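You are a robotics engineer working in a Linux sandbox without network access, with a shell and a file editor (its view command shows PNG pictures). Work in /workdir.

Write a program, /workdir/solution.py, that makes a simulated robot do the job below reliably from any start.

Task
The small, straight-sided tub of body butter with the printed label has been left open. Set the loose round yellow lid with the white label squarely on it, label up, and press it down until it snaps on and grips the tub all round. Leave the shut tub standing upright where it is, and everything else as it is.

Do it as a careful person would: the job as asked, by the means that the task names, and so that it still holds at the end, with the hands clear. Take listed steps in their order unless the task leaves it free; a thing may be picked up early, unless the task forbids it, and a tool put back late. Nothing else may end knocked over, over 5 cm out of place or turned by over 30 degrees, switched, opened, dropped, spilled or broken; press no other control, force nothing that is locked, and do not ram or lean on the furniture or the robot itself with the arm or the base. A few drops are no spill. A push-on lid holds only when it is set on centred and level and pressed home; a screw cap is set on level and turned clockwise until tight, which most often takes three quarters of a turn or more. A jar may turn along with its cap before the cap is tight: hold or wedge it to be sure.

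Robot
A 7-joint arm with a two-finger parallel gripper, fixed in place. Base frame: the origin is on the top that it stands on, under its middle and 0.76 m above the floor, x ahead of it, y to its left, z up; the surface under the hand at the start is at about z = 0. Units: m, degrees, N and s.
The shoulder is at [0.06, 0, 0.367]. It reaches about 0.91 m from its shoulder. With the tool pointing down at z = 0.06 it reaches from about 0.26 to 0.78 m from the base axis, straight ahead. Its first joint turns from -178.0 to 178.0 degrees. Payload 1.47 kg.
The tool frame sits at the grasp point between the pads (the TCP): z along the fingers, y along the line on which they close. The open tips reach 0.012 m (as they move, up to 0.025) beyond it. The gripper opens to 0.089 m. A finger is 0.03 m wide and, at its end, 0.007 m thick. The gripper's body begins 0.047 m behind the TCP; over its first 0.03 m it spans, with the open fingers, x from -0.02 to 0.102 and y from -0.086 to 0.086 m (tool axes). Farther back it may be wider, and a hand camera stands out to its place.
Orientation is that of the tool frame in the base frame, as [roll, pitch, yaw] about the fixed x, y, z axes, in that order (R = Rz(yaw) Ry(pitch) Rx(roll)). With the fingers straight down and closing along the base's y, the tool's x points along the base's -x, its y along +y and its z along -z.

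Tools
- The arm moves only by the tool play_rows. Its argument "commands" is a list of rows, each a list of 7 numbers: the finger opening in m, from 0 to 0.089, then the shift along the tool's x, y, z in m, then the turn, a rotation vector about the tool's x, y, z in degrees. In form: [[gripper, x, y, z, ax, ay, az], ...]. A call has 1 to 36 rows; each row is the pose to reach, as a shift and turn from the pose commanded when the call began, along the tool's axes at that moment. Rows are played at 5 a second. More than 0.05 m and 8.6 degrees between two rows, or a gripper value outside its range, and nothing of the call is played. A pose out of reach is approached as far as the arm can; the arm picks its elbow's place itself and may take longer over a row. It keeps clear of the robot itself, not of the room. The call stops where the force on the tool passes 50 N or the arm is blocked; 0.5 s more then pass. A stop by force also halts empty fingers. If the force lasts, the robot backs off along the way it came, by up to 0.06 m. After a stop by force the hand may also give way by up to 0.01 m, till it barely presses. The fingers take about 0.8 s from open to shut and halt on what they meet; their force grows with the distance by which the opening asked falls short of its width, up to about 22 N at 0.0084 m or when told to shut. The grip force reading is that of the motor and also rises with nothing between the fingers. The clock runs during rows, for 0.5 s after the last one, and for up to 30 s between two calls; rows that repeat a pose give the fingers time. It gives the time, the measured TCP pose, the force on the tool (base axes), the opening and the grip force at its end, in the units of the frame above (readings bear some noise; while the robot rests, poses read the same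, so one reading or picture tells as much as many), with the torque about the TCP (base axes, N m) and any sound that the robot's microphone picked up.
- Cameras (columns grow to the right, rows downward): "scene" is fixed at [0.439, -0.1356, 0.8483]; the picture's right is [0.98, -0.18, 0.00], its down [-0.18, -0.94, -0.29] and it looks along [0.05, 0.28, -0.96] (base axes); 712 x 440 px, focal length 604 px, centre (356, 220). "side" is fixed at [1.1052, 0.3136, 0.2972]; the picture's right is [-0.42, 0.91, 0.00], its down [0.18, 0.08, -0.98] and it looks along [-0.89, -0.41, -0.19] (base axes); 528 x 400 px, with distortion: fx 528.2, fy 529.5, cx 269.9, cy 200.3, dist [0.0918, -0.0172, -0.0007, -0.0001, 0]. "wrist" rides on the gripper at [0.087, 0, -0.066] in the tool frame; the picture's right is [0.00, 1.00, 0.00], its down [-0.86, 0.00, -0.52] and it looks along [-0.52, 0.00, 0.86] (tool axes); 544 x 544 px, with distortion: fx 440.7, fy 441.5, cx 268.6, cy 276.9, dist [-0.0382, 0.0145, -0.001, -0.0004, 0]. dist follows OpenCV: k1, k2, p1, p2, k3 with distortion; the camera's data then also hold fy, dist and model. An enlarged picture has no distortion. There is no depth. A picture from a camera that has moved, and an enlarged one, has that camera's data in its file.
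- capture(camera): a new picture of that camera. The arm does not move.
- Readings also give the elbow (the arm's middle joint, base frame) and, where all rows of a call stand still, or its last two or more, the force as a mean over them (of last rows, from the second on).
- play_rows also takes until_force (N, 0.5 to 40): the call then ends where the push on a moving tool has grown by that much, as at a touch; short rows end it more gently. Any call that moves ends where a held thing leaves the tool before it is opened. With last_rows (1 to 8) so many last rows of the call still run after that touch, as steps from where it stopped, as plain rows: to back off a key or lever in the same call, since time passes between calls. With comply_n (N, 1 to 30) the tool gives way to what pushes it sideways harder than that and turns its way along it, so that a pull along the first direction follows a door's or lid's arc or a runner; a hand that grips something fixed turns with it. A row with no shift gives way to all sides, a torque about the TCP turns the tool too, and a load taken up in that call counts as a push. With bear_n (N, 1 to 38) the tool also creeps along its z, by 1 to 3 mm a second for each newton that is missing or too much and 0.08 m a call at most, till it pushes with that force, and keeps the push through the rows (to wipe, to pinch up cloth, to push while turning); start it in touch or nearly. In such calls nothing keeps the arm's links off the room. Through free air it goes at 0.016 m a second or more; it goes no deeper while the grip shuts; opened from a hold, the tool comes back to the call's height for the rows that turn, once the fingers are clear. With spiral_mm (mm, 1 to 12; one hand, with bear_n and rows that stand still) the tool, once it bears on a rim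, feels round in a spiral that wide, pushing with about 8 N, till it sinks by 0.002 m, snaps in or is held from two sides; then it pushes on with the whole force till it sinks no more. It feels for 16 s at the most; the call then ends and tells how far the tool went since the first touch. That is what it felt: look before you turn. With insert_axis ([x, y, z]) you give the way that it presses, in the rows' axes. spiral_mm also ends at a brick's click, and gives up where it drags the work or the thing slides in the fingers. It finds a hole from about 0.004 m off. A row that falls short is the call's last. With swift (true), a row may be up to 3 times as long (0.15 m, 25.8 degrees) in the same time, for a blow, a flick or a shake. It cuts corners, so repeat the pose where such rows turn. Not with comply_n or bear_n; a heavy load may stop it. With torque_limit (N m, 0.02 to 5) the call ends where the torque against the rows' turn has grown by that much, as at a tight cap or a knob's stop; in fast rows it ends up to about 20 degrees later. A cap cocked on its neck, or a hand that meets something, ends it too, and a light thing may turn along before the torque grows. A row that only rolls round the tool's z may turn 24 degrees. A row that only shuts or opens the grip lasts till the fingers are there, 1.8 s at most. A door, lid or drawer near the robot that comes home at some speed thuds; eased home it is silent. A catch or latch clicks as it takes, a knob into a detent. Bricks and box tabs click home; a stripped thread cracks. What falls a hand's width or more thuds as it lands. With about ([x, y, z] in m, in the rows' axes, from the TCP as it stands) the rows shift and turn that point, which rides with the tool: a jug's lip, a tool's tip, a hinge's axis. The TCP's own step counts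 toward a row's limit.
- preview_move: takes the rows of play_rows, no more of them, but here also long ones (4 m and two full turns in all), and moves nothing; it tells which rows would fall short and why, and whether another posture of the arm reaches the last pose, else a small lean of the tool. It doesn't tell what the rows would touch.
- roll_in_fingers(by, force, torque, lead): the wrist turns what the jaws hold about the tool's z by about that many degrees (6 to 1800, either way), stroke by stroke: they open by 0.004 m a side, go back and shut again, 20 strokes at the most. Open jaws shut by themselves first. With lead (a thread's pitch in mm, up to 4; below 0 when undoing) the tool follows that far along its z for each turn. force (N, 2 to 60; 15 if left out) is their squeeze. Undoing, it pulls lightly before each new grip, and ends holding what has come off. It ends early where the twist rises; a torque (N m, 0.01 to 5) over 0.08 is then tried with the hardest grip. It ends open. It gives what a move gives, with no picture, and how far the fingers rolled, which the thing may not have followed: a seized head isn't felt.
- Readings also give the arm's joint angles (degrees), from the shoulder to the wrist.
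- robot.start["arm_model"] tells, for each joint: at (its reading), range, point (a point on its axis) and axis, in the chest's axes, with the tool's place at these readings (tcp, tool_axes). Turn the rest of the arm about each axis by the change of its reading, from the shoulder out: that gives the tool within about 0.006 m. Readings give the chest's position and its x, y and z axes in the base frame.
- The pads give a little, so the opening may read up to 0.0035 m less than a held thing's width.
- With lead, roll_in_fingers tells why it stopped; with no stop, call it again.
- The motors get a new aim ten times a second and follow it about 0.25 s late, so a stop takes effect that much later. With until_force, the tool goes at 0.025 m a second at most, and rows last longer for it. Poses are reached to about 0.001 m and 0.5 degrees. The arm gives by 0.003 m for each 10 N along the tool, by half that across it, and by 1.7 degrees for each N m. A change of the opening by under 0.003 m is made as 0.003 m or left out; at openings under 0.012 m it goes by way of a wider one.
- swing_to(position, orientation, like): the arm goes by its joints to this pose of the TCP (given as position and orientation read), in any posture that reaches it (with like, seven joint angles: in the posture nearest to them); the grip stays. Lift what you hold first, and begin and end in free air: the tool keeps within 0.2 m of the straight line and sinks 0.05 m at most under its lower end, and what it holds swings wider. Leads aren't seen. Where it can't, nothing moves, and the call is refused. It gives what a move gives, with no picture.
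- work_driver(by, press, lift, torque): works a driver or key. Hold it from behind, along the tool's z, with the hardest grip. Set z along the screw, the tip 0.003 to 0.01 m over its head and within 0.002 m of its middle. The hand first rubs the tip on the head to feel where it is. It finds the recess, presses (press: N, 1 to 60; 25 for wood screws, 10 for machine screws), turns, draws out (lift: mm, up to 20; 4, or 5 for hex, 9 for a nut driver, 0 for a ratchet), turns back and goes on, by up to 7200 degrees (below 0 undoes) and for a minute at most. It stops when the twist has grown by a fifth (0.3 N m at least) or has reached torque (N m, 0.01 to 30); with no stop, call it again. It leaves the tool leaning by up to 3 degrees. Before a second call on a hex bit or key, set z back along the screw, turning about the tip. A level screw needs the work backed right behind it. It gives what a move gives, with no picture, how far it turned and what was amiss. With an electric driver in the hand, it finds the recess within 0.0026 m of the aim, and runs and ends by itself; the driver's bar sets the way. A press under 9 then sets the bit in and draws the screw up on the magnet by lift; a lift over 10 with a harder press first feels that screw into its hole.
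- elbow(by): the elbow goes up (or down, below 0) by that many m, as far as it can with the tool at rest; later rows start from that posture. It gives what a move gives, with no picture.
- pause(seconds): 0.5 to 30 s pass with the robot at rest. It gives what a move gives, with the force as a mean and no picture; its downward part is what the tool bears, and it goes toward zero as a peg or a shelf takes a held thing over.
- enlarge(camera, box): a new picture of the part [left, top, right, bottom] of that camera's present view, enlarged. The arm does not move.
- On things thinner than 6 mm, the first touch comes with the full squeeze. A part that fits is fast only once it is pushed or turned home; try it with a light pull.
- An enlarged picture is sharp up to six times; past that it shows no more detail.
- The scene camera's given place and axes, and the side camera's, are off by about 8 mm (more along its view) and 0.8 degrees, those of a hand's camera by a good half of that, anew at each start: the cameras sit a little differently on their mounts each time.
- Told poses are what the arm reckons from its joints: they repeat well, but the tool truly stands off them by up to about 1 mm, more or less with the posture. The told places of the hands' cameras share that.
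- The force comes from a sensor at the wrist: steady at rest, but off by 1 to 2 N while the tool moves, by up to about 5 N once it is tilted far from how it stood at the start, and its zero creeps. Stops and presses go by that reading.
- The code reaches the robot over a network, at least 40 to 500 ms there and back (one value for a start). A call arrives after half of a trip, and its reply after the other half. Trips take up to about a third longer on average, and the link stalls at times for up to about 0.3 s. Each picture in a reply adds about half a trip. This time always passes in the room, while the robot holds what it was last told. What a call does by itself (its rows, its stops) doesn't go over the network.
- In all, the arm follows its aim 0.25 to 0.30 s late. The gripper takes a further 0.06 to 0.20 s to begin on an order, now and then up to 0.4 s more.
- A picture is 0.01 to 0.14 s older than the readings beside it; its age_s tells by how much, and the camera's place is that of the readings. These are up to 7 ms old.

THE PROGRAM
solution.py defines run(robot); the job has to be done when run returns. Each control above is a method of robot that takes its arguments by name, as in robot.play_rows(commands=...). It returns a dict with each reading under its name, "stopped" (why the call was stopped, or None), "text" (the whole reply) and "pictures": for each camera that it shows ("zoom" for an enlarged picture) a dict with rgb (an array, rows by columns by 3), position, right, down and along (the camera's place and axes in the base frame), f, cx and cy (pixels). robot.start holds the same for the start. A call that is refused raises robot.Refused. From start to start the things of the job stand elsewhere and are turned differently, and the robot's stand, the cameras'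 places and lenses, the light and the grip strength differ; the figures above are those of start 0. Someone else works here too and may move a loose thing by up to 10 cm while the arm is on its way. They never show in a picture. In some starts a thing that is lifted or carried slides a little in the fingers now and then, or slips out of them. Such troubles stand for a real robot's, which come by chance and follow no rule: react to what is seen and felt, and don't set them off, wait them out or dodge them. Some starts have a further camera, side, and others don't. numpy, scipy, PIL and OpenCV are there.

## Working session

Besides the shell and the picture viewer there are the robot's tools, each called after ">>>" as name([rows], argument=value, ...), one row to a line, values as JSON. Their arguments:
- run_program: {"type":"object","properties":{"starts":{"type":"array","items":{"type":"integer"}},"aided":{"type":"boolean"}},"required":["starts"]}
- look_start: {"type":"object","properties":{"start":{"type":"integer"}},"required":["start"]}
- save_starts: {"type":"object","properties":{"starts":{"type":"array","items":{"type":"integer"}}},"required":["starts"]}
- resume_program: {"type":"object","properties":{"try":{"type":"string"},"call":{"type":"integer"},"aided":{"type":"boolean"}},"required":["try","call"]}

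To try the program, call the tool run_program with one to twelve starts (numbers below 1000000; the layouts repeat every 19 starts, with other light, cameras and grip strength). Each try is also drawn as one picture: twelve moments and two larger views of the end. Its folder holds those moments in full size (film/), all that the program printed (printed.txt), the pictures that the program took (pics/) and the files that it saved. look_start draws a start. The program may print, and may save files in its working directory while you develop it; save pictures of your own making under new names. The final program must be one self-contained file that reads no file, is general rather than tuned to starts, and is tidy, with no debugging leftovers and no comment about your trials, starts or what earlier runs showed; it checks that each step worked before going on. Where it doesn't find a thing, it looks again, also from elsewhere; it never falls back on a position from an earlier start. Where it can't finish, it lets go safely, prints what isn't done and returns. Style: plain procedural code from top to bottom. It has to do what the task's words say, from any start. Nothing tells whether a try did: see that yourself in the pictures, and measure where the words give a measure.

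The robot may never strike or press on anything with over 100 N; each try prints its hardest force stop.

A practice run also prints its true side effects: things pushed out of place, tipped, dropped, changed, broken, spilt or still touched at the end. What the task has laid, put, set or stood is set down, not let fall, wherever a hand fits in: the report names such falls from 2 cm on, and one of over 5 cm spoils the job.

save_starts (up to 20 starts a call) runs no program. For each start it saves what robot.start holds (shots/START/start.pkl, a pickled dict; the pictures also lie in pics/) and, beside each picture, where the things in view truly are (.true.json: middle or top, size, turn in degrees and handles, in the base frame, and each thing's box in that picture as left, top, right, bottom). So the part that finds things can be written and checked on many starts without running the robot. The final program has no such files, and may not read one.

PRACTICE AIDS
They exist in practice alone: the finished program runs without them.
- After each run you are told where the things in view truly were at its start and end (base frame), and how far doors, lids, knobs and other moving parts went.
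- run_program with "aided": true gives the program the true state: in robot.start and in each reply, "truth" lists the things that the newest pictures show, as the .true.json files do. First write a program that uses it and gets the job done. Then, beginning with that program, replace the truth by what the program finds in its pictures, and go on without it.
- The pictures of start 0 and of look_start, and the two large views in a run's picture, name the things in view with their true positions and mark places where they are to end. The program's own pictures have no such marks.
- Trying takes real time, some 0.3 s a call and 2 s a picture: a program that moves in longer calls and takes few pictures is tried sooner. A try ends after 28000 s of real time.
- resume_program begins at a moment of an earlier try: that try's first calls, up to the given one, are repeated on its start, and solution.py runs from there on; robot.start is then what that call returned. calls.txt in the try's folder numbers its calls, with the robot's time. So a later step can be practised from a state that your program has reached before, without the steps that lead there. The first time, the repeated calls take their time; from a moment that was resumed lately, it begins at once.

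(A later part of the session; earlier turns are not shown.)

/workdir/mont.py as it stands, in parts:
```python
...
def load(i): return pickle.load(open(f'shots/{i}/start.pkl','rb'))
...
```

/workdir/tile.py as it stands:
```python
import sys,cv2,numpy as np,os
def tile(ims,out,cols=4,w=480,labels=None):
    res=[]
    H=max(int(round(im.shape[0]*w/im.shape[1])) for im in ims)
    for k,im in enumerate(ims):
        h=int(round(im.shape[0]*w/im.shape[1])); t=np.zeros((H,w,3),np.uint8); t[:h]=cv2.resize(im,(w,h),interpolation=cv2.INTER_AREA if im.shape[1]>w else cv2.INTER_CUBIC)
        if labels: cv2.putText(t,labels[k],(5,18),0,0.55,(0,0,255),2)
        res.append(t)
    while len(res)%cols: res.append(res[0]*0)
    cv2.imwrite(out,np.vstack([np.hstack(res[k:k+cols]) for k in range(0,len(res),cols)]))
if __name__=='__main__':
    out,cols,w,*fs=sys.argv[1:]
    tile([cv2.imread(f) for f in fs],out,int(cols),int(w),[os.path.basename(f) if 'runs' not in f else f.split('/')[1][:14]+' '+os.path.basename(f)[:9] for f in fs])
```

View /workdir/pics/t.png

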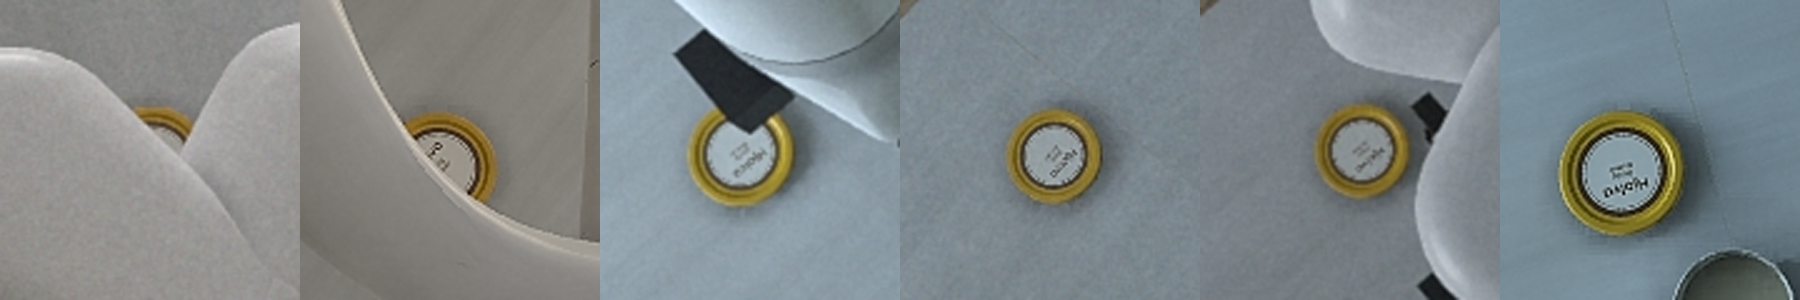

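>>> run_program(starts=[1,15], aided=true)

```text
start 1: the program ran to its end; ended at 73 s after 69 calls; force stops 0; side effects: none; picture: runs/006_start1/film.png
truly, at the start (base frame, m): body butter middle [0.613, 0.069, 0.025], turned -148.0 degrees; lid middle [0.55, -0.03, 0.005], turned 0.0 degrees
truly, at the end (base frame, m): body butter middle [0.614, 0.069, 0.025], turned -148.0 degrees; lid middle [0.614, 0.069, 0.049], turned 0.0 degrees; crusted cream lip oil cap middle [0.765, 0.259, 0.008], turned 171.0 degrees; crusted white lip tint cap middle [0.784, 0.261, 0.006], turned 172.0 degrees; long red black-cap lip gloss cap middle [0.808, 0.265, 0.008], turned 173.0 degrees; short pink black-cap lip gloss cap middle [0.822, 0.248, 0.008], turned 173.0 degrees; crusted cream lip oil middle [0.769, 0.283, 0.008], turned 171.0 degrees; crusted white lip tint middle [0.788, 0.287, 0.006], turned 172.0 degrees; short pink black-cap lip gloss middle [0.825, 0.272, 0.008], turned 173.0 degrees; long red black-cap lip gloss middle [0.811, 0.29, 0.008], turned 173.0 degrees; highlighter middle [0.3, 0.206, 0.008], turned 172.0 degrees; yellow highlighter cap middle [0.307, 0.251, 0.007], turned 172.0 degrees; highlighter middle [0.274, 0.2, 0.008], turned 177.0 degrees; pink highlighter cap middle [0.277, 0.246, 0.007], turned 177.0 degrees; highlighter middle [0.248, 0.194, 0.008], turned -178.0 degrees; white earphone case lid middle [0.325, 0.35, 0.021], turned to -0.0 degrees (shut 0.0, open 115.0)
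truly, parts that move: white earphone case lid turns from 0 (shut) to 115 (open) degrees: -0 at the start, -0 to -0 on the way, -0 at the end
[-25.1, 48.1, 35.2, 104.3, -40.8, 41.2, 26.9]}
-- [0.6128 0.0688 0.0622] {} {'time': 59.0, 'position': [0.6131, 0.0687, 0.0641], 'orientation': [179.9, 0.0, 6.4], 'force': [-0.9, -0.1, 4.3], 'opening': 0.0715, 'grasp_force': 27.6, 'joint angles': [-25.0, 48.1, 35.1, 104.2, -40.8, 41.2, 26.9]}
-- [0.6128 0.0688 0.0612] {} {'time': 60.0, 'position': [0.6133, 0.0687, 0.0641], 'orientation': [179.9, 0.0, 6.4], 'force': [-0.4, 0.3, 5.7], 'opening': 0.0715, 'grasp_force': 27.9, 'joint angles': [-25.0, 48.1, 35.1, 104.2, -40.9, 41.1, 26.9]}
-- [0.6128 0.0688 0.0602] {} {'time': 61.1, 'position': [0.6134, 0.0688, 0.0643], 'orientation': [179.9, 0.0, 6.4], 'force': [-1.3, 0.1, 7.7], 'opening': 0.0715, 'grasp_force': 27.9, 'joint angles': [-25.0, 48.1, 35.1, 104.2, -40.9, 41.1, 26.9]}
-- [0.6128 0.0688 0.0592] {} {'time': 62.1, 'position': [0.6136, 0.0689, 0.0642], 'orientation': [179.8, -0.1, 6.4], 'force': [-2.5, -0.1, 9.9], 'opening': 0.0715, 'grasp_force': 28.1, 'joint angles': [-24.9, 48.2, 35.1, 104.1, -40.9, 41.1, 26.8]}
-- [0.6128 0.0688 0.0582] {} {'time': 63.2, 'position': [0.6138, 0.069, 0.0642], 'orientation': [179.8, -0.1, 6.4], 'force': [-3.7, -0.3, 12.0], 'opening': 0.0715, 'grasp_force': 27.7, 'joint angles': [-24.9, 48.2, 35.0, 104.1, -40.9, 41.1, 26.9]}
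   pause [0.6142, 0.0691, 0.0642] [179.8, -0.1, 6.4]
   shot pressed None None
-- [0.6128 0.0688 0.0632] {} {'time': 66.0, 'position': [0.6126, 0.0691, 0.0643], 'orientation': [179.9, 0.0, 6.4], 'force': [0.6, 0.5, 2.3], 'opening': 0.0715, 'grasp_force': 28.1, 'joint angles': [-25.0, 48.0, 35.0, 104.3, -40.8, 41.0, 26.8]}
-- [0.6128 0.0688 0.0632] {} {'time': 67.2, 'position': [0.6126, 0.0689, 0.0631], 'orientation': [179.9, 0.0, 6.4], 'force': [0.2, 0.2, 0.0], 'opening': 0.0887, 'grasp_force': 0.0, 'joint angles': [-24.9, 48.1, 35.0, 104.3, -40.8, 40.9, 26.9], 'heard': 'snap'}
-- [0.613 0.069 0.1  ] {} {'time': 68.4, 'position': [0.6127, 0.0691, 0.0998], 'orientation': [179.9, 0.0, 6.4], 'force': [0.2, 0.4, 0.2], 'opening': 0.0887, 'grasp_force': 0.0, 'joint angles': [-26.7, 43.7, 37.6, 105.4, -37.6, 44.0, 25.0]}
   pause [0.6127, 0.0692, 0.0995] [179.9, 0.0, 6.4]
   shot shut None None
-- [0.613 0.069 0.14 ] {} {'time': 71.2, 'position': [0.6125, 0.0686, 0.1398], 'orientation': [179.9, -0.1, 6.4], 'force': [0.0, 0.1, 0.2], 'opening': 0.0887, 'grasp_force': 0.0, 'joint angles': [-28.7, 39.0, 40.5, 106.0, -33.8, 47.6, 22.7]}
   pause [0.6127, 0.0689, 0.1396] [179.9, 0.0, 6.4]
   shot shut None None

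start 15: the program ran to its end; ended at 77 s after 69 calls; force stops 0; side effects: none; picture: runs/006_start15/film.png
truly, at the start (base frame, m): body butter middle [0.396, 0.042, 0.025], turned -122.0 degrees; lid middle [0.233, 0.163, 0.005], turned 135.0 degrees
truly, at the end (base frame, m): body butter middle [0.397, 0.042, 0.025], turned -122.0 degrees; lid middle [0.397, 0.042, 0.049], turned 134.0 degrees; highlighter middle [0.243, -0.181, 0.008], turned -53.0 degrees; highlighter middle [0.266, -0.195, 0.008], turned -48.0 degrees; highlighter middle [0.288, -0.21, 0.008], turned -43.0 degrees; sponge middle [0.424, -0.24, 0.013]; yellow highlighter cap middle [0.207, -0.208, 0.007], turned -53.0 degrees; pink highlighter cap middle [0.231, -0.226, 0.007], turned -48.0 degrees; green highlighter cap middle [0.257, -0.243, 0.007], turned -43.0 degrees; white earphone case lid middle [0.124, -0.265, 0.021], turned to -0.0 degrees (shut 0.0, open 115.0); white earphone case middle [0.124, -0.265, 0.007], turned 160.0 degrees; small white dish middle [0.343, -0.385, 0.015], turned 135.0 degrees
truly, parts that move: white earphone case lid turns from 0 (shut) to 115 (open) degrees: -0 at the start, -0 to -0 on the way, -0 at the end
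0715, 'grasp_force': 27.4, 'joint angles': [10.7, 14.7, -2.8, 154.9, 3.3, 10.5, -1.3]}
-- [0.3963 0.0421 0.0663] {} {'time': 63.4, 'position': [0.3964, 0.0423, 0.0666], 'orientation': [179.9, 0.0, 6.1], 'force': [-0.7, 0.3, 1.4], 'opening': 0.0715, 'grasp_force': 27.8, 'joint angles': [10.7, 14.9, -2.7, 154.9, 3.4, 10.3, -1.3]}
-- [0.3963 0.0421 0.0653] {} {'time': 64.4, 'position': [0.3965, 0.0423, 0.0665], 'orientation': [179.9, 0.0, 6.1], 'force': [-1.1, 0.5, 2.6], 'opening': 0.0715, 'grasp_force': 28.0, 'joint angles': [10.7, 14.9, -2.8, 154.9, 3.4, 10.2, -1.3]}
-- [0.3963 0.0421 0.0643] {} {'time': 65.4, 'position': [0.3967, 0.0423, 0.0662], 'orientation': [179.9, -0.1, 6.1], 'force': [-1.6, 0.4, 5.0], 'opening': 0.0715, 'grasp_force': 27.8, 'joint angles': [10.7, 15.0, -2.7, 154.9, 3.4, 10.0, -1.3]}
-- [0.3963 0.0421 0.0633] {} {'time': 66.4, 'position': [0.3967, 0.0424, 0.0661], 'orientation': [179.9, -0.1, 6.1], 'force': [-1.4, 0.4, 4.9], 'opening': 0.0715, 'grasp_force': 27.6, 'joint angles': [10.7, 15.0, -2.7, 154.9, 3.4, 10.0, -1.3]}
-- [0.3963 0.0421 0.0623] {} {'time': 67.5, 'position': [0.3966, 0.0421, 0.0649], 'orientation': [179.9, -0.1, 6.1], 'force': [-1.4, 0.0, 5.0], 'opening': 0.0715, 'grasp_force': 27.8, 'joint angles': [10.7, 15.3, -2.7, 154.8, 3.4, 9.8, -1.4]}
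   pause [0.3967, 0.0421, 0.0648] [179.9, -0.1, 6.1]
   shot pressed None None
-- [0.3963 0.0421 0.0673] {} {'time': 70.2, 'position': [0.3959, 0.0416, 0.0676], 'orientation': [179.9, 0.1, 6.0], 'force': [-0.2, 0.5, 0.2], 'opening': 0.0715, 'grasp_force': 27.6, 'joint angles': [10.7, 14.6, -2.8, 155.0, 3.3, 10.5, -1.4]}
-- [0.3963 0.0421 0.0673] {} {'time': 71.6, 'position': [0.3959, 0.0416, 0.0677], 'orientation': [-179.9, -0.4, 6.1], 'force': [-0.3, 0.4, 0.1], 'opening': 0.0888, 'grasp_force': 0.1, 'joint angles': [10.1, 14.5, -2.2, 155.3, 3.9, 9.8, -1.9]}
-- [0.396 0.042 0.1  ] {} {'time': 72.6, 'position': [0.3952, 0.0417, 0.1002], 'orientation': [-179.9, -0.5, 6.1], 'force': [0.0, 0.0, 0.2], 'opening': 0.0888, 'grasp_force': 0.1, 'joint angles': [11.2, 6.7, -3.8, 156.5, 1.9, 16.3, -0.5]}
   pause [0.3955, 0.0416, 0.1] [-179.9, -0.4, 6.1]
   shot shut None None
-- [0.396 0.042 0.14 ] {} {'time': 75.5, 'position': [0.3954, 0.0415, 0.1403], 'orientation': [-179.9, -0.5, 6.1], 'force': [-0.5, 0.0, 0.2], 'opening': 0.0888, 'grasp_force': 0.1, 'joint angles': [11.2, -2.1, -4.3, 156.4, -0.1, 25.2, 1.1]}
   pause [0.3956, 0.0417, 0.1403] [-179.9, -0.4, 6.1]
   shot shut None None
```

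```bash
cd /workdir; for s in 1 15; do echo == $s; sed -e "s/'//g" runs/006_start$s/printed.txt | cut -c1-260 | grep -v shot; done
```

```text
== 1
{stopped: None, text: every row is in reach, every row is in reach: , truth: [{name: body butter, centre: [0.613, 0.069, 0.025], size: [0.064, 0.064, 0.049], yaw: -148.0, tilt: 0, foot_top_z: [0.0, 0.049]}, {name: lid, centre: [0.55, -0.03, 0.005], size: [0.07
-- [ 0.552 -0.018  0.2  ] {} {time: 4.5, position: [0.5523, -0.0182, 0.2003], orientation: [179.9, 0.1, -90.0], force: [0.1, -0.1, -0.2], opening: 0.0887, grasp_force: 0.1, joint angles: [-24.0, 15.3, 22.7, 121.5, -8.2, 44.7, 93.7]}
   pause [0.5518, -0.0185, 0.1995] [179.9, 0.1, -90.0]
-- [0.614 0.08  0.2  ] {} {time: 7.7, position: [0.614, 0.0794, 0.1998], orientation: [179.9, 0.0, -90.0], force: [-0.1, 0.0, 0.1], opening: 0.0887, grasp_force: 0.1, joint angles: [-13.6, 27.5, 24.6, 104.6, -14.4, 51.0, 107.7]}
   pause [0.6137, 0.0794, 0.1996] [179.9, 0.1, -90.0]
-- [0.613 0.069 0.14 ] {} {time: 10.6, position: [0.6127, 0.0696, 0.1401], orientation: [179.9, 0.1, -90.0], force: [0.1, 0.0, 0.2], opening: 0.0887, grasp_force: 0.1, joint angles: [-12.5, 33.0, 21.6, 106.9, -16.9, 43.2, 108.3]}
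   pause [0.6123, 0.0692, 0.14] [179.9, 0.1, -90.0]
-- [0.613 0.069 0.1  ] {} {time: 13.5, position: [0.613, 0.0691, 0.0999], orientation: [179.9, 0.1, -90.0], force: [0.6, 0.1, 0.0], opening: 0.0887, grasp_force: 0.0, joint angles: [-10.8, 37.7, 19.3, 106.8, -18.7, 38.7, 109.5]}
   pause [0.6125, 0.069, 0.0997] [179.9, 0.1, -90.0]
-- [0.613 0.069 0.14 ] {} {time: 18.7, position: [0.6122, 0.0686, 0.1393], orientation: [-180.0, -0.2, 6.4], force: [0.5, 0.2, -0.1], opening: 0.0887, grasp_force: 0.1, joint angles: [-28.5, 38.8, 40.0, 106.2, -33.3, 47.2, 22.4]}
   pause [0.6124, 0.0687, 0.1394] [-180.0, -0.2, 6.2]
-- [0.613 0.069 0.1  ] {} {time: 21.6, position: [0.612, 0.0696, 0.0999], orientation: [180.0, -0.2, 6.3], force: [0.3, 0.1, -0.1], opening: 0.0887, grasp_force: 0.1, joint angles: [-26.9, 43.5, 37.7, 105.7, -37.6, 43.7, 25.1]}
   pause [0.612, 0.0688, 0.0997] [-180.0, -0.2, 6.2]
-- [ 0.55 -0.03  0.14] {} {time: 25.1, position: [0.5495, -0.0304, 0.1393], orientation: [179.9, 0.0, 6.4], force: [0.1, 0.0, 0.1], opening: 0.0887, grasp_force: 0.1, joint angles: [-45.5, 28.6, 42.8, 122.4, -30.6, 40.0, 11.6]}
   pause [0.5498, -0.0302, 0.1393] [179.9, 0.1, 6.4]
-- [ 0.55 -0.03  0.09] {} {time: 28.1, position: [0.5504, -0.0304, 0.0902], orientation: [179.9, 0.1, 6.4], force: [0.0, 0.2, 0.3], opening: 0.0887, grasp_force: 0.1, joint angles: [-41.5, 35.5, 37.5, 121.3, -37.9, 35.4, 16.5]}
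   pause [0.5495, -0.03, 0.0899] [179.9, 0.1, 6.4]
-- [ 0.55 -0.03  0.05] {} {time: 30.8, position: [0.55, -0.0303, 0.0501], orientation: [179.9, 0.1, 6.4], force: [0.5, 0.2, -0.1], opening: 0.0887, grasp_force: 0.1, joint angles: [-37.5, 40.7, 32.2, 119.8, -42.3, 31.4, 19.5]}
   pause [0.5493, -0.0302, 0.0499] [179.9, 0.1, 6.4]
{stopped: None, text: "would fall short: row 1 (row 1: the arm would meet the robots body; short by 0.027 m and 0.0 degrees; no clear posture reaches the last pose from here; it does with the tool turned by [-12.0, 9.0, 0.0] degrees about the base axes)", woul
-- [ 0.55 -0.03  0.02] {} {time: 33.8, position: [0.55, -0.0308, 0.0198], orientation: [179.9, 0.1, 6.3], force: [0.1, -0.3, -0.1], opening: 0.0887, grasp_force: 0.1, joint angles: [-34.6, 44.8, 28.4, 118.0, -45.2, 28.4, 21.6]}
   pause [0.5493, -0.0305, 0.0198] [179.9, 0.1, 6.4]
-- [ 0.55 -0.03  0.02] {} {time: 36.9, position: [0.5493, -0.0305, 0.0198], orientation: [179.8, 0.1, 6.4], force: [0.4, -0.1, 0.2], opening: 0.0715, grasp_force: 28.2, joint angles: [-34.6, 44.8, 28.4, 118.1, -45.3, 28.4, 21.6]}
   pause [0.5493, -0.0305, 0.0198] [179.8, 0.1, 6.4]
-- [ 0.55 -0.03  0.16] {} {time: 40.2, position: [0.5487, -0.0303, 0.1599], orientation: [179.9, 0.1, 6.3], force: [0.0, 0.3, -0.6], opening: 0.0715, grasp_force: 28.0, joint angles: [-47.7, 25.9, 45.5, 122.4, -27.8, 42.3, 9.8]}
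   pause [0.5492, -0.03, 0.1599] [179.9, 0.1, 6.4]
-- [0.613 0.069 0.16 ] {} {time: 43.3, position: [0.6132, 0.0686, 0.1589], orientation: [179.8, 0.1, 6.3], force: [0.3, 0.2, -0.1], opening: 0.0715, grasp_force: 27.9, joint angles: [-30.1, 37.5, 42.5, 105.3, -32.6, 50.2, 22.0]}
   pause [0.6128, 0.0689, 0.1593] [179.9, 0.1, 6.4]
-- [0.613 0.069 0.13 ] {} {time: 46.1, position: [0.6127, 0.0685, 0.1304], orientation: [179.9, 0.0, 6.4], force: [0.1, -0.1, -0.3], opening: 0.0715, grasp_force: 27.7, joint angles: [-28.4, 40.2, 40.0, 105.8, -34.8, 47.0, 23.3]}
   pause [0.6124, 0.0688, 0.1293] [179.9, 0.1, 6.4]
-- [0.613 0.069 0.1  ] {} {time: 49.0, position: [0.6121, 0.0687, 0.0995], orientation: [179.9, 0.1, 6.4], force: [0.2, 0.4, -0.3], opening: 0.0715, grasp_force: 27.8, joint angles: [-26.5, 43.5, 37.3, 105.5, -37.1, 43.9, 24.7]}
   pause [0.6123, 0.0686, 0.0995] [179.9, 0.1, 6.4]
-- [0.613 0.069 0.08 ] {} {time: 51.7, position: [0.613, 0.0699, 0.0803], orientation: [179.9, 0.0, 6.4], force: [0.0, 0.4, 0.1], opening: 0.0715, grasp_force: 27.6, joint angles: [-25.0, 45.7, 35.4, 104.9, -38.5, 42.1, 25.6]}
   pause [0.6124, 0.0692, 0.0799] [179.9, 0.1, 6.4]
-- [0.613 0.069 0.05 ] {until_force: 3} {time: 55.2, position: [0.6128, 0.0688, 0.0642], orientation: [179.9, 0.0, 6.4], force: [0.7, 0.5, 0.6], opening: 0.0715, grasp_force: 28.2, joint angles: [-25.1, 48.0, 35.2, 104.3, -40.8, 41.1, 26.9], stopped: "stopped 
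   pause [0.6126, 0.0686, 0.0642] [179.9, 0.1, 6.4]
-- [0.6128 0.0688 0.0632] {} {time: 58.0, position: [0.6128, 0.0686, 0.0641], orientation: [179.9, 0.1, 6.4], force: [-0.3, 0.0, 2.5], opening: 0.0715, grasp_force: 28.2, joint angles: [-25.1, 48.1, 35.2, 104.3, -40.8, 41.2, 26.9]}
-- [0.6128 0.0688 0.0622] {} {time: 59.0, position: [0.6131, 0.0687, 0.0641], orientation: [179.9, 0.0, 6.4], force: [-0.9, -0.1, 4.3], opening: 0.0715, grasp_force: 27.6, joint angles: [-25.0, 48.1, 35.1, 104.2, -40.8, 41.2, 26.9]}
-- [0.6128 0.0688 0.0612] {} {time: 60.0, position: [0.6133, 0.0687, 0.0641], orientation: [179.9, 0.0, 6.4], force: [-0.4, 0.3, 5.7], opening: 0.0715, grasp_force: 27.9, joint angles: [-25.0, 48.1, 35.1, 104.2, -40.9, 41.1, 26.9]}
-- [0.6128 0.0688 0.0602] {} {time: 61.1, position: [0.6134, 0.0688, 0.0643], orientation: [179.9, 0.0, 6.4], force: [-1.3, 0.1, 7.7], opening: 0.0715, grasp_force: 27.9, joint angles: [-25.0, 48.1, 35.1, 104.2, -40.9, 41.1, 26.9]}
-- [0.6128 0.0688 0.0592] {} {time: 62.1, position: [0.6136, 0.0689, 0.0642], orientation: [179.8, -0.1, 6.4], force: [-2.5, -0.1, 9.9], opening: 0.0715, grasp_force: 28.1, joint angles: [-24.9, 48.2, 35.1, 104.1, -40.9, 41.1, 26.8]}
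-- [0.6128 0.0688 0.0582] {} {time: 63.2, position: [0.6138, 0.069, 0.0642], orientation: [179.8, -0.1, 6.4], force: [-3.7, -0.3, 12.0], opening: 0.0715, grasp_force: 27.7, joint angles: [-24.9, 48.2, 35.0, 104.1, -40.9, 41.1, 26.9]}
   pause [0.6142, 0.0691, 0.0642] [179.8, -0.1, 6.4]
-- [0.6128 0.0688 0.0632] {} {time: 66.0, position: [0.6126, 0.0691, 0.0643], orientation: [179.9, 0.0, 6.4], force: [0.6, 0.5, 2.3], opening: 0.0715, grasp_force: 28.1, joint angles: [-25.0, 48.0, 35.0, 104.3, -40.8, 41.0, 26.8]}
-- [0.6128 0.0688 0.0632] {} {time: 67.2, position: [0.6126, 0.0689, 0.0631], orientation: [179.9, 0.0, 6.4], force: [0.2, 0.2, 0.0], opening: 0.0887, grasp_force: 0.0, joint angles: [-24.9, 48.1, 35.0, 104.3, -40.8, 40.9, 26.9], heard: snap}
-- [0.613 0.069 0.1  ] {} {time: 68.4, position: [0.6127, 0.0691, 0.0998], orientation: [179.9, 0.0, 6.4], force: [0.2, 0.4, 0.2], opening: 0.0887, grasp_force: 0.0, joint angles: [-26.7, 43.7, 37.6, 105.4, -37.6, 44.0, 25.0]}
   pause [0.6127, 0.0692, 0.0995] [179.9, 0.0, 6.4]
-- [0.613 0.069 0.14 ] {} {time: 71.2, position: [0.6125, 0.0686, 0.1398], orientation: [179.9, -0.1, 6.4], force: [0.0, 0.1, 0.2], opening: 0.0887, grasp_force: 0.0, joint angles: [-28.7, 39.0, 40.5, 106.0, -33.8, 47.6, 22.7]}
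   pause [0.6127, 0.0689, 0.1396] [179.9, 0.0, 6.4]
== 15
{stopped: None, text: every row is in reach, every row is in reach: , truth: [{name: body butter, centre: [0.396, 0.042, 0.025], size: [0.064, 0.064, 0.049], yaw: -122.0, tilt: 0, foot_top_z: [0.0, 0.049]}, {name: lid, centre: [0.233, 0.163, 0.005], size: [0.0
-- [0.234 0.184 0.2  ] {} {time: 4.6, position: [0.2345, 0.1839, 0.2003], orientation: [-180.0, 0.1, 90.0], force: [0.6, 0.2, 0.3], opening: 0.0888, grasp_force: 0.0, joint angles: [14.9, -38.7, 36.9, 167.9, 29.8, 48.8, -65.4]}
   pause [0.2344, 0.1838, 0.2001] [179.9, 0.1, 90.1]
-- [0.4   0.062 0.2  ] {} {time: 9.2, position: [0.3995, 0.0623, 0.2], orientation: [179.9, 0.1, 90.1], force: [-0.2, 0.2, 0.2], opening: 0.0888, grasp_force: 0.2, joint angles: [-10.6, -12.2, 21.6, 152.5, 7.0, 39.0, -84.9]}
   pause [0.3996, 0.0623, 0.2001] [179.9, 0.1, 90.1]
-- [0.396 0.042 0.14 ] {} {time: 12.9, position: [0.3959, 0.0419, 0.1403], orientation: [179.9, 0.1, 90.1], force: [-0.3, 0.3, 0.5], opening: 0.0888, grasp_force: 0.0, joint angles: [-13.1, -1.9, 20.5, 156.0, 1.4, 25.7, -83.9]}
   pause [0.3959, 0.042, 0.1403] [179.9, 0.1, 90.1]
-- [0.396 0.042 0.1  ] {} {time: 15.8, position: [0.3962, 0.0417, 0.1001], orientation: [-180.0, 0.1, 90.0], force: [-0.1, 0.1, -0.2], opening: 0.0888, grasp_force: 0.0, joint angles: [-12.9, 7.5, 18.3, 155.8, -8.1, 17.3, -77.0]}
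   pause [0.3961, 0.0419, 0.1004] [179.9, 0.1, 90.1]
-- [0.396 0.042 0.14 ] {} {time: 20.4, position: [0.3957, 0.0415, 0.1401], orientation: [180.0, -0.2, 6.0], force: [-0.1, 0.4, -0.1], opening: 0.0888, grasp_force: 0.0, joint angles: [-8.2, -1.9, 15.5, 156.1, 1.2, 25.6, 0.2]}
   pause [0.3958, 0.0416, 0.14] [180.0, -0.2, 6.2]
-- [0.396 0.042 0.1  ] {} {time: 23.2, position: [0.3956, 0.0418, 0.0998], orientation: [180.0, -0.1, 6.2], force: [0.0, 0.1, 0.0], opening: 0.0888, grasp_force: 0.1, joint angles: [-8.1, 7.3, 13.9, 156.0, -5.9, 17.0, 5.2]}
   pause [0.3956, 0.0418, 0.1001] [180.0, -0.2, 6.2]
-- [0.233 0.163 0.14 ] {} {time: 26.9, position: [0.2325, 0.1623, 0.1401], orientation: [179.8, -0.4, 6.2], force: [0.0, 0.2, 0.1], opening: 0.0888, grasp_force: 0.2, joint angles: [18.9, -25.0, 33.8, 174.7, 27.9, 29.3, 19.3]}
   pause [0.233, 0.1625, 0.1402] [180.0, -0.2, 6.2]
-- [0.233 0.163 0.09 ] {} {time: 29.7, position: [0.2333, 0.163, 0.0909], orientation: [180.0, -0.1, 6.2], force: [-0.2, 0.2, 0.4], opening: 0.0888, grasp_force: 0.2, joint angles: [10.1, -5.1, 39.7, 174.6, 18.8, 9.8, 24.8]}
   pause [0.2332, 0.1629, 0.0908] [180.0, -0.2, 6.2]
-- [0.233 0.163 0.05 ] {} {time: 33.1, position: [0.2332, 0.1631, 0.0507], orientation: [180.0, -0.2, 6.2], force: [-0.2, 0.2, 0.2], opening: 0.0888, grasp_force: 0.0, joint angles: [36.2, 12.8, -8.1, 168.3, -56.7, -2.1, 78.9]}
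   pause [0.2331, 0.163, 0.0508] [180.0, -0.2, 6.2]
{stopped: None, text: "would fall short: row 1 (row 1: the arm would meet the robots body; short by 0.018 m and 0.0 degrees; no clear posture reaches the last pose from here; it does with the tool turned by [-12.0, 9.0, 0.0] degrees about the base axes)", woul
-- [0.233 0.163 0.02 ] {} {time: 36.0, position: [0.2329, 0.1632, 0.0198], orientation: [179.9, 0.2, 6.1], force: [-0.7, 0.1, 0.0], opening: 0.0888, grasp_force: 0.1, joint angles: [59.6, 26.6, -29.0, 164.5, -58.1, -14.9, 84.3]}
   pause [0.2331, 0.1631, 0.0202] [179.9, 0.1, 6.1]
-- [0.233 0.163 0.02 ] {} {time: 39.1, position: [0.2331, 0.1631, 0.0202], orientation: [179.9, 0.1, 6.1], force: [-0.1, -0.6, 1.9], opening: 0.0715, grasp_force: 28.0, joint angles: [60.0, 26.5, -29.3, 164.7, -57.8, -14.9, 84.2]}
   pause [0.2331, 0.163, 0.0202] [179.8, 0.1, 6.1]
-- [0.233 0.163 0.16 ] {} {time: 43.2, position: [0.2331, 0.1623, 0.1604], orientation: [179.9, 0.1, 6.1], force: [0.1, 0.1, -0.1], opening: 0.0715, grasp_force: 27.6, joint angles: [32.9, -28.7, 14.0, 174.5, 11.9, 34.2, 29.2]}
   pause [0.2335, 0.1625, 0.1605] [179.9, 0.1, 6.1]
-- [0.396 0.042 0.16 ] {} {time: 47.7, position: [0.3961, 0.0427, 0.1601], orientation: [179.9, 0.1, 6.1], force: [0.3, 0.0, -0.5], opening: 0.0715, grasp_force: 27.5, joint angles: [11.7, -5.7, -4.6, 155.4, -1.1, 30.3, 2.0]}
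   pause [0.396, 0.0428, 0.1599] [179.9, 0.1, 6.1]
-- [0.396 0.042 0.13 ] {} {time: 51.1, position: [0.3967, 0.0419, 0.1302], orientation: [179.9, 0.1, 6.1], force: [-0.3, 0.0, 0.1], opening: 0.0715, grasp_force: 27.7, joint angles: [11.7, 0.5, -4.6, 155.8, -0.1, 23.8, 1.2]}
   pause [0.3966, 0.0419, 0.13] [179.9, 0.1, 6.1]
-- [0.396 0.042 0.1  ] {} {time: 53.8, position: [0.3964, 0.0421, 0.1], orientation: [179.9, 0.1, 6.1], force: [-0.3, 0.1, 0.2], opening: 0.0715, grasp_force: 28.2, joint angles: [11.6, 7.2, -4.1, 155.7, 1.4, 17.3, 0.1]}
   pause [0.3963, 0.042, 0.1006] [179.9, 0.1, 6.1]
-- [0.396 0.042 0.08 ] {} {time: 56.4, position: [0.3966, 0.042, 0.0802], orientation: [179.9, 0.1, 6.0], force: [-0.2, 0.4, 0.3], opening: 0.0715, grasp_force: 27.8, joint angles: [11.2, 11.8, -3.4, 155.2, 2.7, 13.1, -0.8]}
   pause [0.3962, 0.042, 0.0802] [179.9, 0.1, 6.1]
-- [0.396 0.042 0.05 ] {until_force: 3} {time: 59.7, position: [0.3963, 0.0421, 0.0683], orientation: [179.9, 0.1, 6.1], force: [-0.3, 0.3, 0.0], opening: 0.0715, grasp_force: 28.7, joint angles: [10.8, 14.5, -2.9, 154.9, 3.3, 10.7, -1.2], stopped: "stopped in
   pause [0.3964, 0.0421, 0.0685] [179.9, 0.1, 6.1]
-- [0.3963 0.0421 0.0673] {} {time: 62.4, position: [0.3963, 0.0419, 0.0675], orientation: [179.9, 0.1, 6.1], force: [-0.2, 0.1, 0.4], opening: 0.0715, grasp_force: 27.4, joint angles: [10.7, 14.7, -2.8, 154.9, 3.3, 10.5, -1.3]}
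-- [0.3963 0.0421 0.0663] {} {time: 63.4, position: [0.3964, 0.0423, 0.0666], orientation: [179.9, 0.0, 6.1], force: [-0.7, 0.3, 1.4], opening: 0.0715, grasp_force: 27.8, joint angles: [10.7, 14.9, -2.7, 154.9, 3.4, 10.3, -1.3]}
-- [0.3963 0.0421 0.0653] {} {time: 64.4, position: [0.3965, 0.0423, 0.0665], orientation: [179.9, 0.0, 6.1], force: [-1.1, 0.5, 2.6], opening: 0.0715, grasp_force: 28.0, joint angles: [10.7, 14.9, -2.8, 154.9, 3.4, 10.2, -1.3]}
-- [0.3963 0.0421 0.0643] {} {time: 65.4, position: [0.3967, 0.0423, 0.0662], orientation: [179.9, -0.1, 6.1], force: [-1.6, 0.4, 5.0], opening: 0.0715, grasp_force: 27.8, joint angles: [10.7, 15.0, -2.7, 154.9, 3.4, 10.0, -1.3]}
-- [0.3963 0.0421 0.0633] {} {time: 66.4, position: [0.3967, 0.0424, 0.0661], orientation: [179.9, -0.1, 6.1], force: [-1.4, 0.4, 4.9], opening: 0.0715, grasp_force: 27.6, joint angles: [10.7, 15.0, -2.7, 154.9, 3.4, 10.0, -1.3]}
-- [0.3963 0.0421 0.0623] {} {time: 67.5, position: [0.3966, 0.0421, 0.0649], orientation: [179.9, -0.1, 6.1], force: [-1.4, 0.0, 5.0], opening: 0.0715, grasp_force: 27.8, joint angles: [10.7, 15.3, -2.7, 154.8, 3.4, 9.8, -1.4]}
   pause [0.3967, 0.0421, 0.0648] [179.9, -0.1, 6.1]
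-- [0.3963 0.0421 0.0673] {} {time: 70.2, position: [0.3959, 0.0416, 0.0676], orientation: [179.9, 0.1, 6.0], force: [-0.2, 0.5, 0.2], opening: 0.0715, grasp_force: 27.6, joint angles: [10.7, 14.6, -2.8, 155.0, 3.3, 10.5, -1.4]}
-- [0.3963 0.0421 0.0673] {} {time: 71.6, position: [0.3959, 0.0416, 0.0677], orientation: [-179.9, -0.4, 6.1], force: [-0.3, 0.4, 0.1], opening: 0.0888, grasp_force: 0.1, joint angles: [10.1, 14.5, -2.2, 155.3, 3.9, 9.8, -1.9]}
-- [0.396 0.042 0.1  ] {} {time: 72.6, position: [0.3952, 0.0417, 0.1002], orientation: [-179.9, -0.5, 6.1], force: [0.0, 0.0, 0.2], opening: 0.0888, grasp_force: 0.1, joint angles: [11.2, 6.7, -3.8, 156.5, 1.9, 16.3, -0.5]}
   pause [0.3955, 0.0416, 0.1] [-179.9, -0.4, 6.1]
-- [0.396 0.042 0.14 ] {} {time: 75.5, position: [0.3954, 0.0415, 0.1403], orientation: [-179.9, -0.5, 6.1], force: [-0.5, 0.0, 0.2], opening: 0.0888, grasp_force: 0.1, joint angles: [11.2, -2.1, -4.3, 156.4, -0.1, 25.2, 1.1]}
   pause [0.3956, 0.0417, 0.1403] [-179.9, -0.4, 6.1]
```

```bash
cd /workdir; python3 tile.py pics/t.png 5 380 $(ls runs/006_start1/pics/*wrist.png | tail -n +2); python3 -c "
import pickle
L=pickle.load(open('runs/006_start1/log.pkl','rb'))
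print({k:v for k,v in L[0].items() if k not in('truth','pictures')}); print({k:v for k,v in L[0]['pictures']['wrist'].items() if k!='rgb'})
for r in L: print(r['tag'],[(t['name'],t['centre'],t['tilt'],t['foot_top_z']) for t in r['truth'] if t['name'] in ('lid','body butter')])"
```

```text
{'stopped': None, 'text': 'taken', 'taken': '', 'tag': 'lid'}
{'position': array([ 0.5521, -0.1049,  0.2663]), 'right': array([-1.e+00,  6.e-04,  6.e-04]), 'down': array([0.0009, 0.8549, 0.5188]), 'along': array([-3.000e-04,  5.188e-01, -8.549e-01]), 'f': 440.7, 'cx': 268.6, 'cy': 276.9, 'fy': 441.5, 'dist': array([-0.0382,  0.0145, -0.001 , -0.0004,  0.    ]), 'model': 'radial', 'age_s': 0.013}
lid [('body butter', [0.613, 0.069, 0.025], 0, [0.0, 0.049]), ('lid', [0.55, -0.03, 0.005], 0, [0.0, 0.01])]
tub [('body butter', [0.613, 0.069, 0.025], 0, [0.0, 0.049]), ('lid', [0.55, -0.03, 0.005], 0, [0.0, 0.01])]
tub [('body butter', [0.613, 0.069, 0.025], 0, [0.0, 0.049]), ('lid', [0.55, -0.03, 0.005], 0, [0.0, 0.01])]
tub [('body butter', [0.613, 0.069, 0.025], 0, [0.0, 0.049]), ('lid', [0.55, -0.03, 0.005], 0, [0.0, 0.01])]
tub [('body butter', [0.613, 0.069, 0.025], 0, [0.0, 0.049]), ('lid', [0.55, -0.03, 0.005], 0, [0.0, 0.01])]
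tub [('body butter', [0.613, 0.069, 0.025], 0, [0.0, 0.049]), ('lid', [0.55, -0.03, 0.005], 0, [0.0, 0.01])]
lid [('body butter', [0.613, 0.069, 0.025], 0, [0.0, 0.049]), ('lid', [0.55, -0.03, 0.005], 0, [0.0, 0.01])]
lid [('body butter', [0.613, 0.069, 0.025], 0, [0.0, 0.049]), ('lid', [0.55, -0.03, 0.005], 0, [0.0, 0.01])]
lid [('body butter', [0.613, 0.069, 0.025], 0, [0.0, 0.049]), ('lid', [0.55, -0.03, 0.005], 0, [0.0, 0.01])]
lid [('body butter', [0.613, 0.069, 0.025], 0, [0.0, 0.049]), ('lid', [0.55, -0.03, 0.005], 0, [0.0, 0.01])]
held [('body butter', [0.613, 0.069, 0.025], 0, [0.0, 0.049]), ('lid', [0.55, -0.031, 0.005], 0, [0.0, 0.01])]
held [('body butter', [0.613, 0.069, 0.025], 0, [0.0, 0.049]), ('lid', [0.55, -0.03, 0.145], 0, [0.14, 0.15])]
over [('body butter', [0.613, 0.069, 0.025], 0, [0.0, 0.049]), ('lid', [0.614, 0.069, 0.144], 0, [0.14, 0.149])]
over [('body butter', [0.613, 0.069, 0.025], 0, [0.0, 0.049]), ('lid', [0.613, 0.069, 0.114], 0, [0.109, 0.119])]
over [('body butter', [0.613, 0.069, 0.025], 0, [0.0, 0.049]), ('lid', [0.613, 0.069, 0.084], 0, [0.08, 0.089])]
over [('body butter', [0.613, 0.069, 0.025], 0, [0.0, 0.049]), ('lid', [0.613, 0.069, 0.065], 0, [0.06, 0.07])]
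touch [('body butter', [0.614, 0.069, 0.025], 0, [0.0, 0.049]), ('lid', [0.613, 0.069, 0.049], 0, [0.045, 0.054])]
pressed [('body butter', [0.614, 0.069, 0.025], 0, [0.0, 0.049]), ('lid', [0.615, 0.069, 0.049], 0, [0.044, 0.054])]
shut [('body butter', [0.614, 0.069, 0.025], 0, [0.0, 0.049]), ('lid', [0.614, 0.069, 0.049], 0, [0.045, 0.054])]
shut [('body butter', [0.614, 0.069, 0.025], 0, [0.0, 0.049]), ('lid', [0.614, 0.069, 0.049], 0, [0.045, 0.054])]
```

View /workdir/pics/t.png

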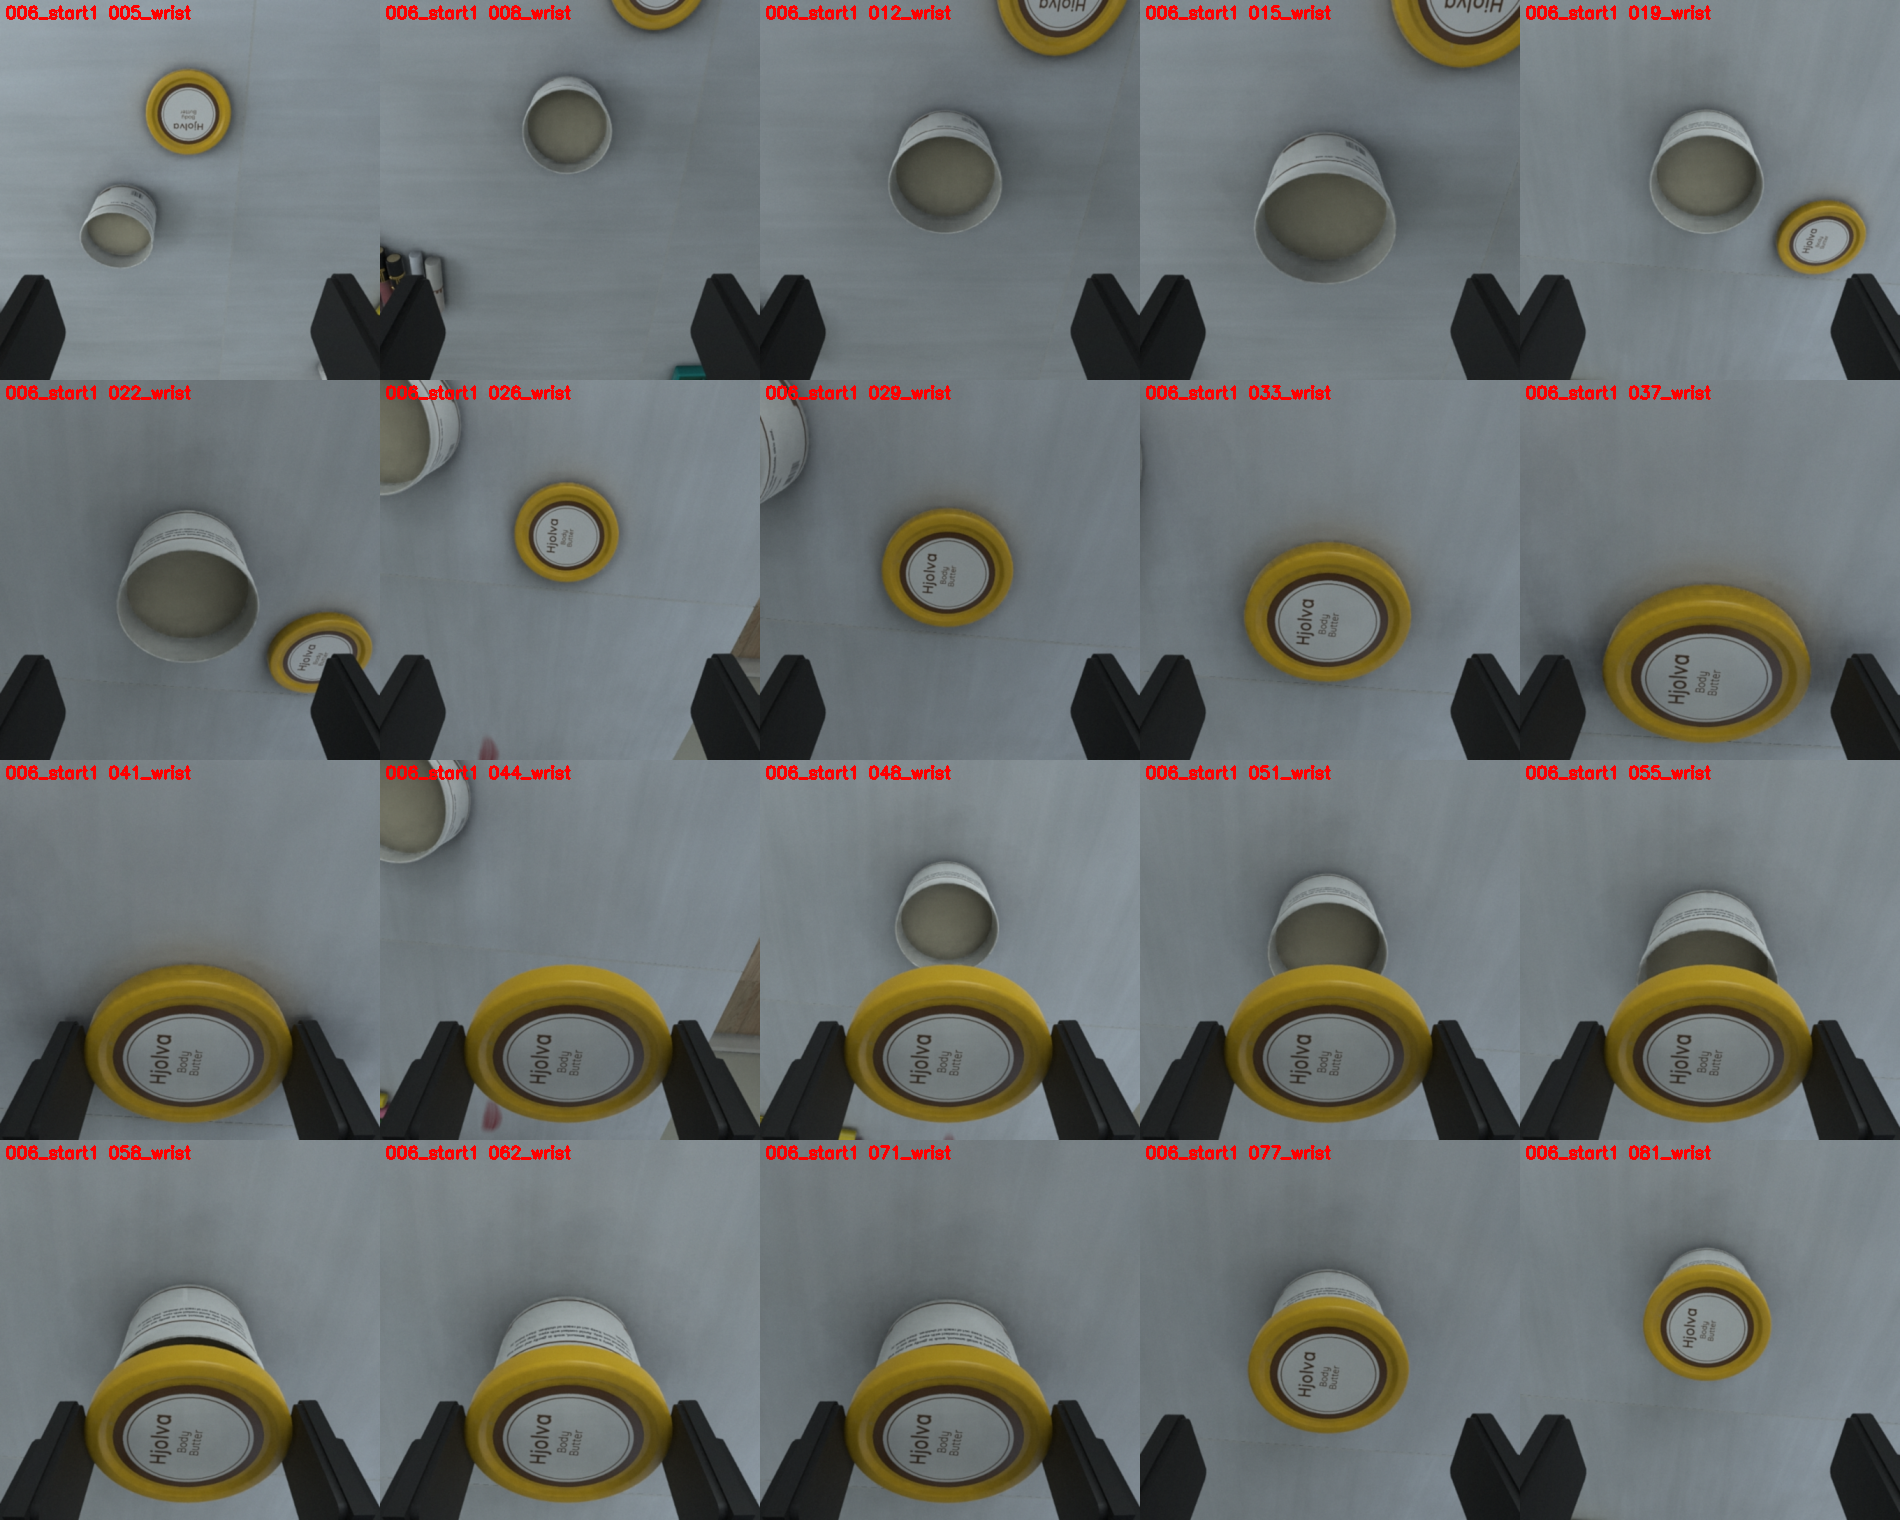

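```bash
cd /workdir; sed -n 48,69p runs/006_start1/calls.txt | tr '\n' ';'; python3 -c "
import pickle
L=pickle.load(open('runs/002_start0/log.pkl','rb'))
for r in L[-6:]: print(r['position'],r.get('heard'),[(t['name'],t['centre'],t['tilt'],t['foot_top_z']) for t in r['truth'] if t['name'] in ('lid','body butter')])"
cat > exp_head.py <<'E'
import numpy as np, pickle
from scipy.spatial.transform import Rotation as Rot
def pose(r):
    return np.array(r["position"],float), Rot.from_euler("xyz", r["orientation"], degrees=True)
def down(yaw): return Rot.from_euler("xyz",[180,0,yaw],degrees=True)
S={}
def tr(r): return [(t['name'][:3],t['centre'],t['tilt'],t['foot_top_z']) for t in r.get('truth',[]) if t['name'] in ('lid','body butter')]
def brief(r): return ' '.join(str(r[k]) for k in ('time','position','orientation','force','opening','heard','stopped') if r.get(k) is not None)+' '+str(tr(r))
def rows_to(p,R,grip,step=0.04):
    p0,R0=S['cmd']
    d=R0.inv().apply(np.array(p)-p0); w=(R0.inv()*R).as_rotvec(degrees=True)
    n=int(max(1,np.ceil(np.linalg.norm(d)/step),np.ceil(np.linalg.norm(w)/8)))
    return [[float(v) for v in [grip,*(d*k/n),*(w*k/n)]] for k in range(1,n+1)]
def move(robot, p, R, grip, step=0.04, **kw):
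    r=robot.play_rows(commands=rows_to(p,R,grip,step),**kw)
    S['cmd']=(np.array(p,float),R) if not r['stopped'] else pose(r)
    print('--',np.round(p,4),grip,kw,brief(r).replace("the commanded pose now lies on the row's line, as far along as the tool got",''))
    return r
def look(robot,tag):
    r=robot.capture(camera='wrist'); print('   look',tag,tr(r)); return r
E
cat exp_head.py > solution.py; cat >> solution.py <<'E'
def run(robot):
    r=robot.start
    p,R=pose(r); S['cmd']=(p,R)
    for k in range(1,13):
        r=move(robot,p-[0,0,0.001*k],R,0.06)
        if k>4: look(robot,k)
    move(robot,p-[0,0,0.001],R,0.06)
    move(robot,p+[0,0,0.01],R,0.06); print(robot.pause(seconds=1)['text']); look(robot,'pull')
    r=move(robot,p-[0,0,0.01],R,0.06,until_force=3)
    p=S['cmd'][0]
    move(robot,p,R,0.089); look(robot,'rel')
    move(robot,p+[0,0,0.04],R,0.089)
    move(robot,p+[0,0,0.04],R,0.0)
    r=move(robot,p-[0,0,0.0],R,0.0,until_force=3)
    p=S['cmd'][0]
    for k in range(1,8):
        r=move(robot,p-[0,0,0.002*k],R,0.0)
    look(robot,'pressed')
    move(robot,p+[0,0,0.04],R,0.0);look(robot,'end')
E
```

```text
48 51.7 s play_rows;49 53.0 s pause;50 53.2 s capture;51 55.2 s play_rows;52 56.5 s pause;53 56.9 s capture;54 58.0 s play_rows;55 59.0 s play_rows;56 60.0 s play_rows;57 61.1 s play_rows;58 62.1 s play_rows;59 63.2 s play_rows;60 64.5 s pause;61 64.8 s capture;62 66.0 s play_rows;63 67.2 s play_rows;64 68.4 s play_rows;65 69.7 s pause;66 70.0 s capture;67 71.2 s play_rows;68 72.4 s pause;69 72.7 s capture;[0.6314, 0.1126, 0.0903] None [('body butter', [0.632, 0.113, 0.025], 0, [0.0, 0.049]), ('lid', [0.631, 0.113, 0.075], 0, [0.07, 0.079])]
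[0.6322, 0.1128, 0.0648] None [('body butter', [0.632, 0.113, 0.025], 0, [0.0, 0.049]), ('lid', [0.632, 0.113, 0.049], 0, [0.045, 0.054])]
[0.6339, 0.1133, 0.0636] snap [('body butter', [0.634, 0.114, 0.025], 0, [0.0, 0.049]), ('lid', [0.634, 0.114, 0.048], 0, [0.043, 0.053])]
[0.6347, 0.1141, 0.0231] None [('body butter', [0.634, 0.115, 0.025], 0, [0.0, 0.049]), ('lid', [0.634, 0.115, 0.048], 0, [0.043, 0.053])]
[0.6316, 0.1123, 0.0165] None [('body butter', [0.633, 0.115, 0.025], 0, [0.0, 0.049]), ('lid', [0.633, 0.115, 0.048], 0, [0.044, 0.053])]
[0.634, 0.1139, 0.0833] None [('body butter', [0.633, 0.115, 0.025], 0, [0.0, 0.049]), ('lid', [0.633, 0.115, 0.048], 0, [0.044, 0.053])]
```

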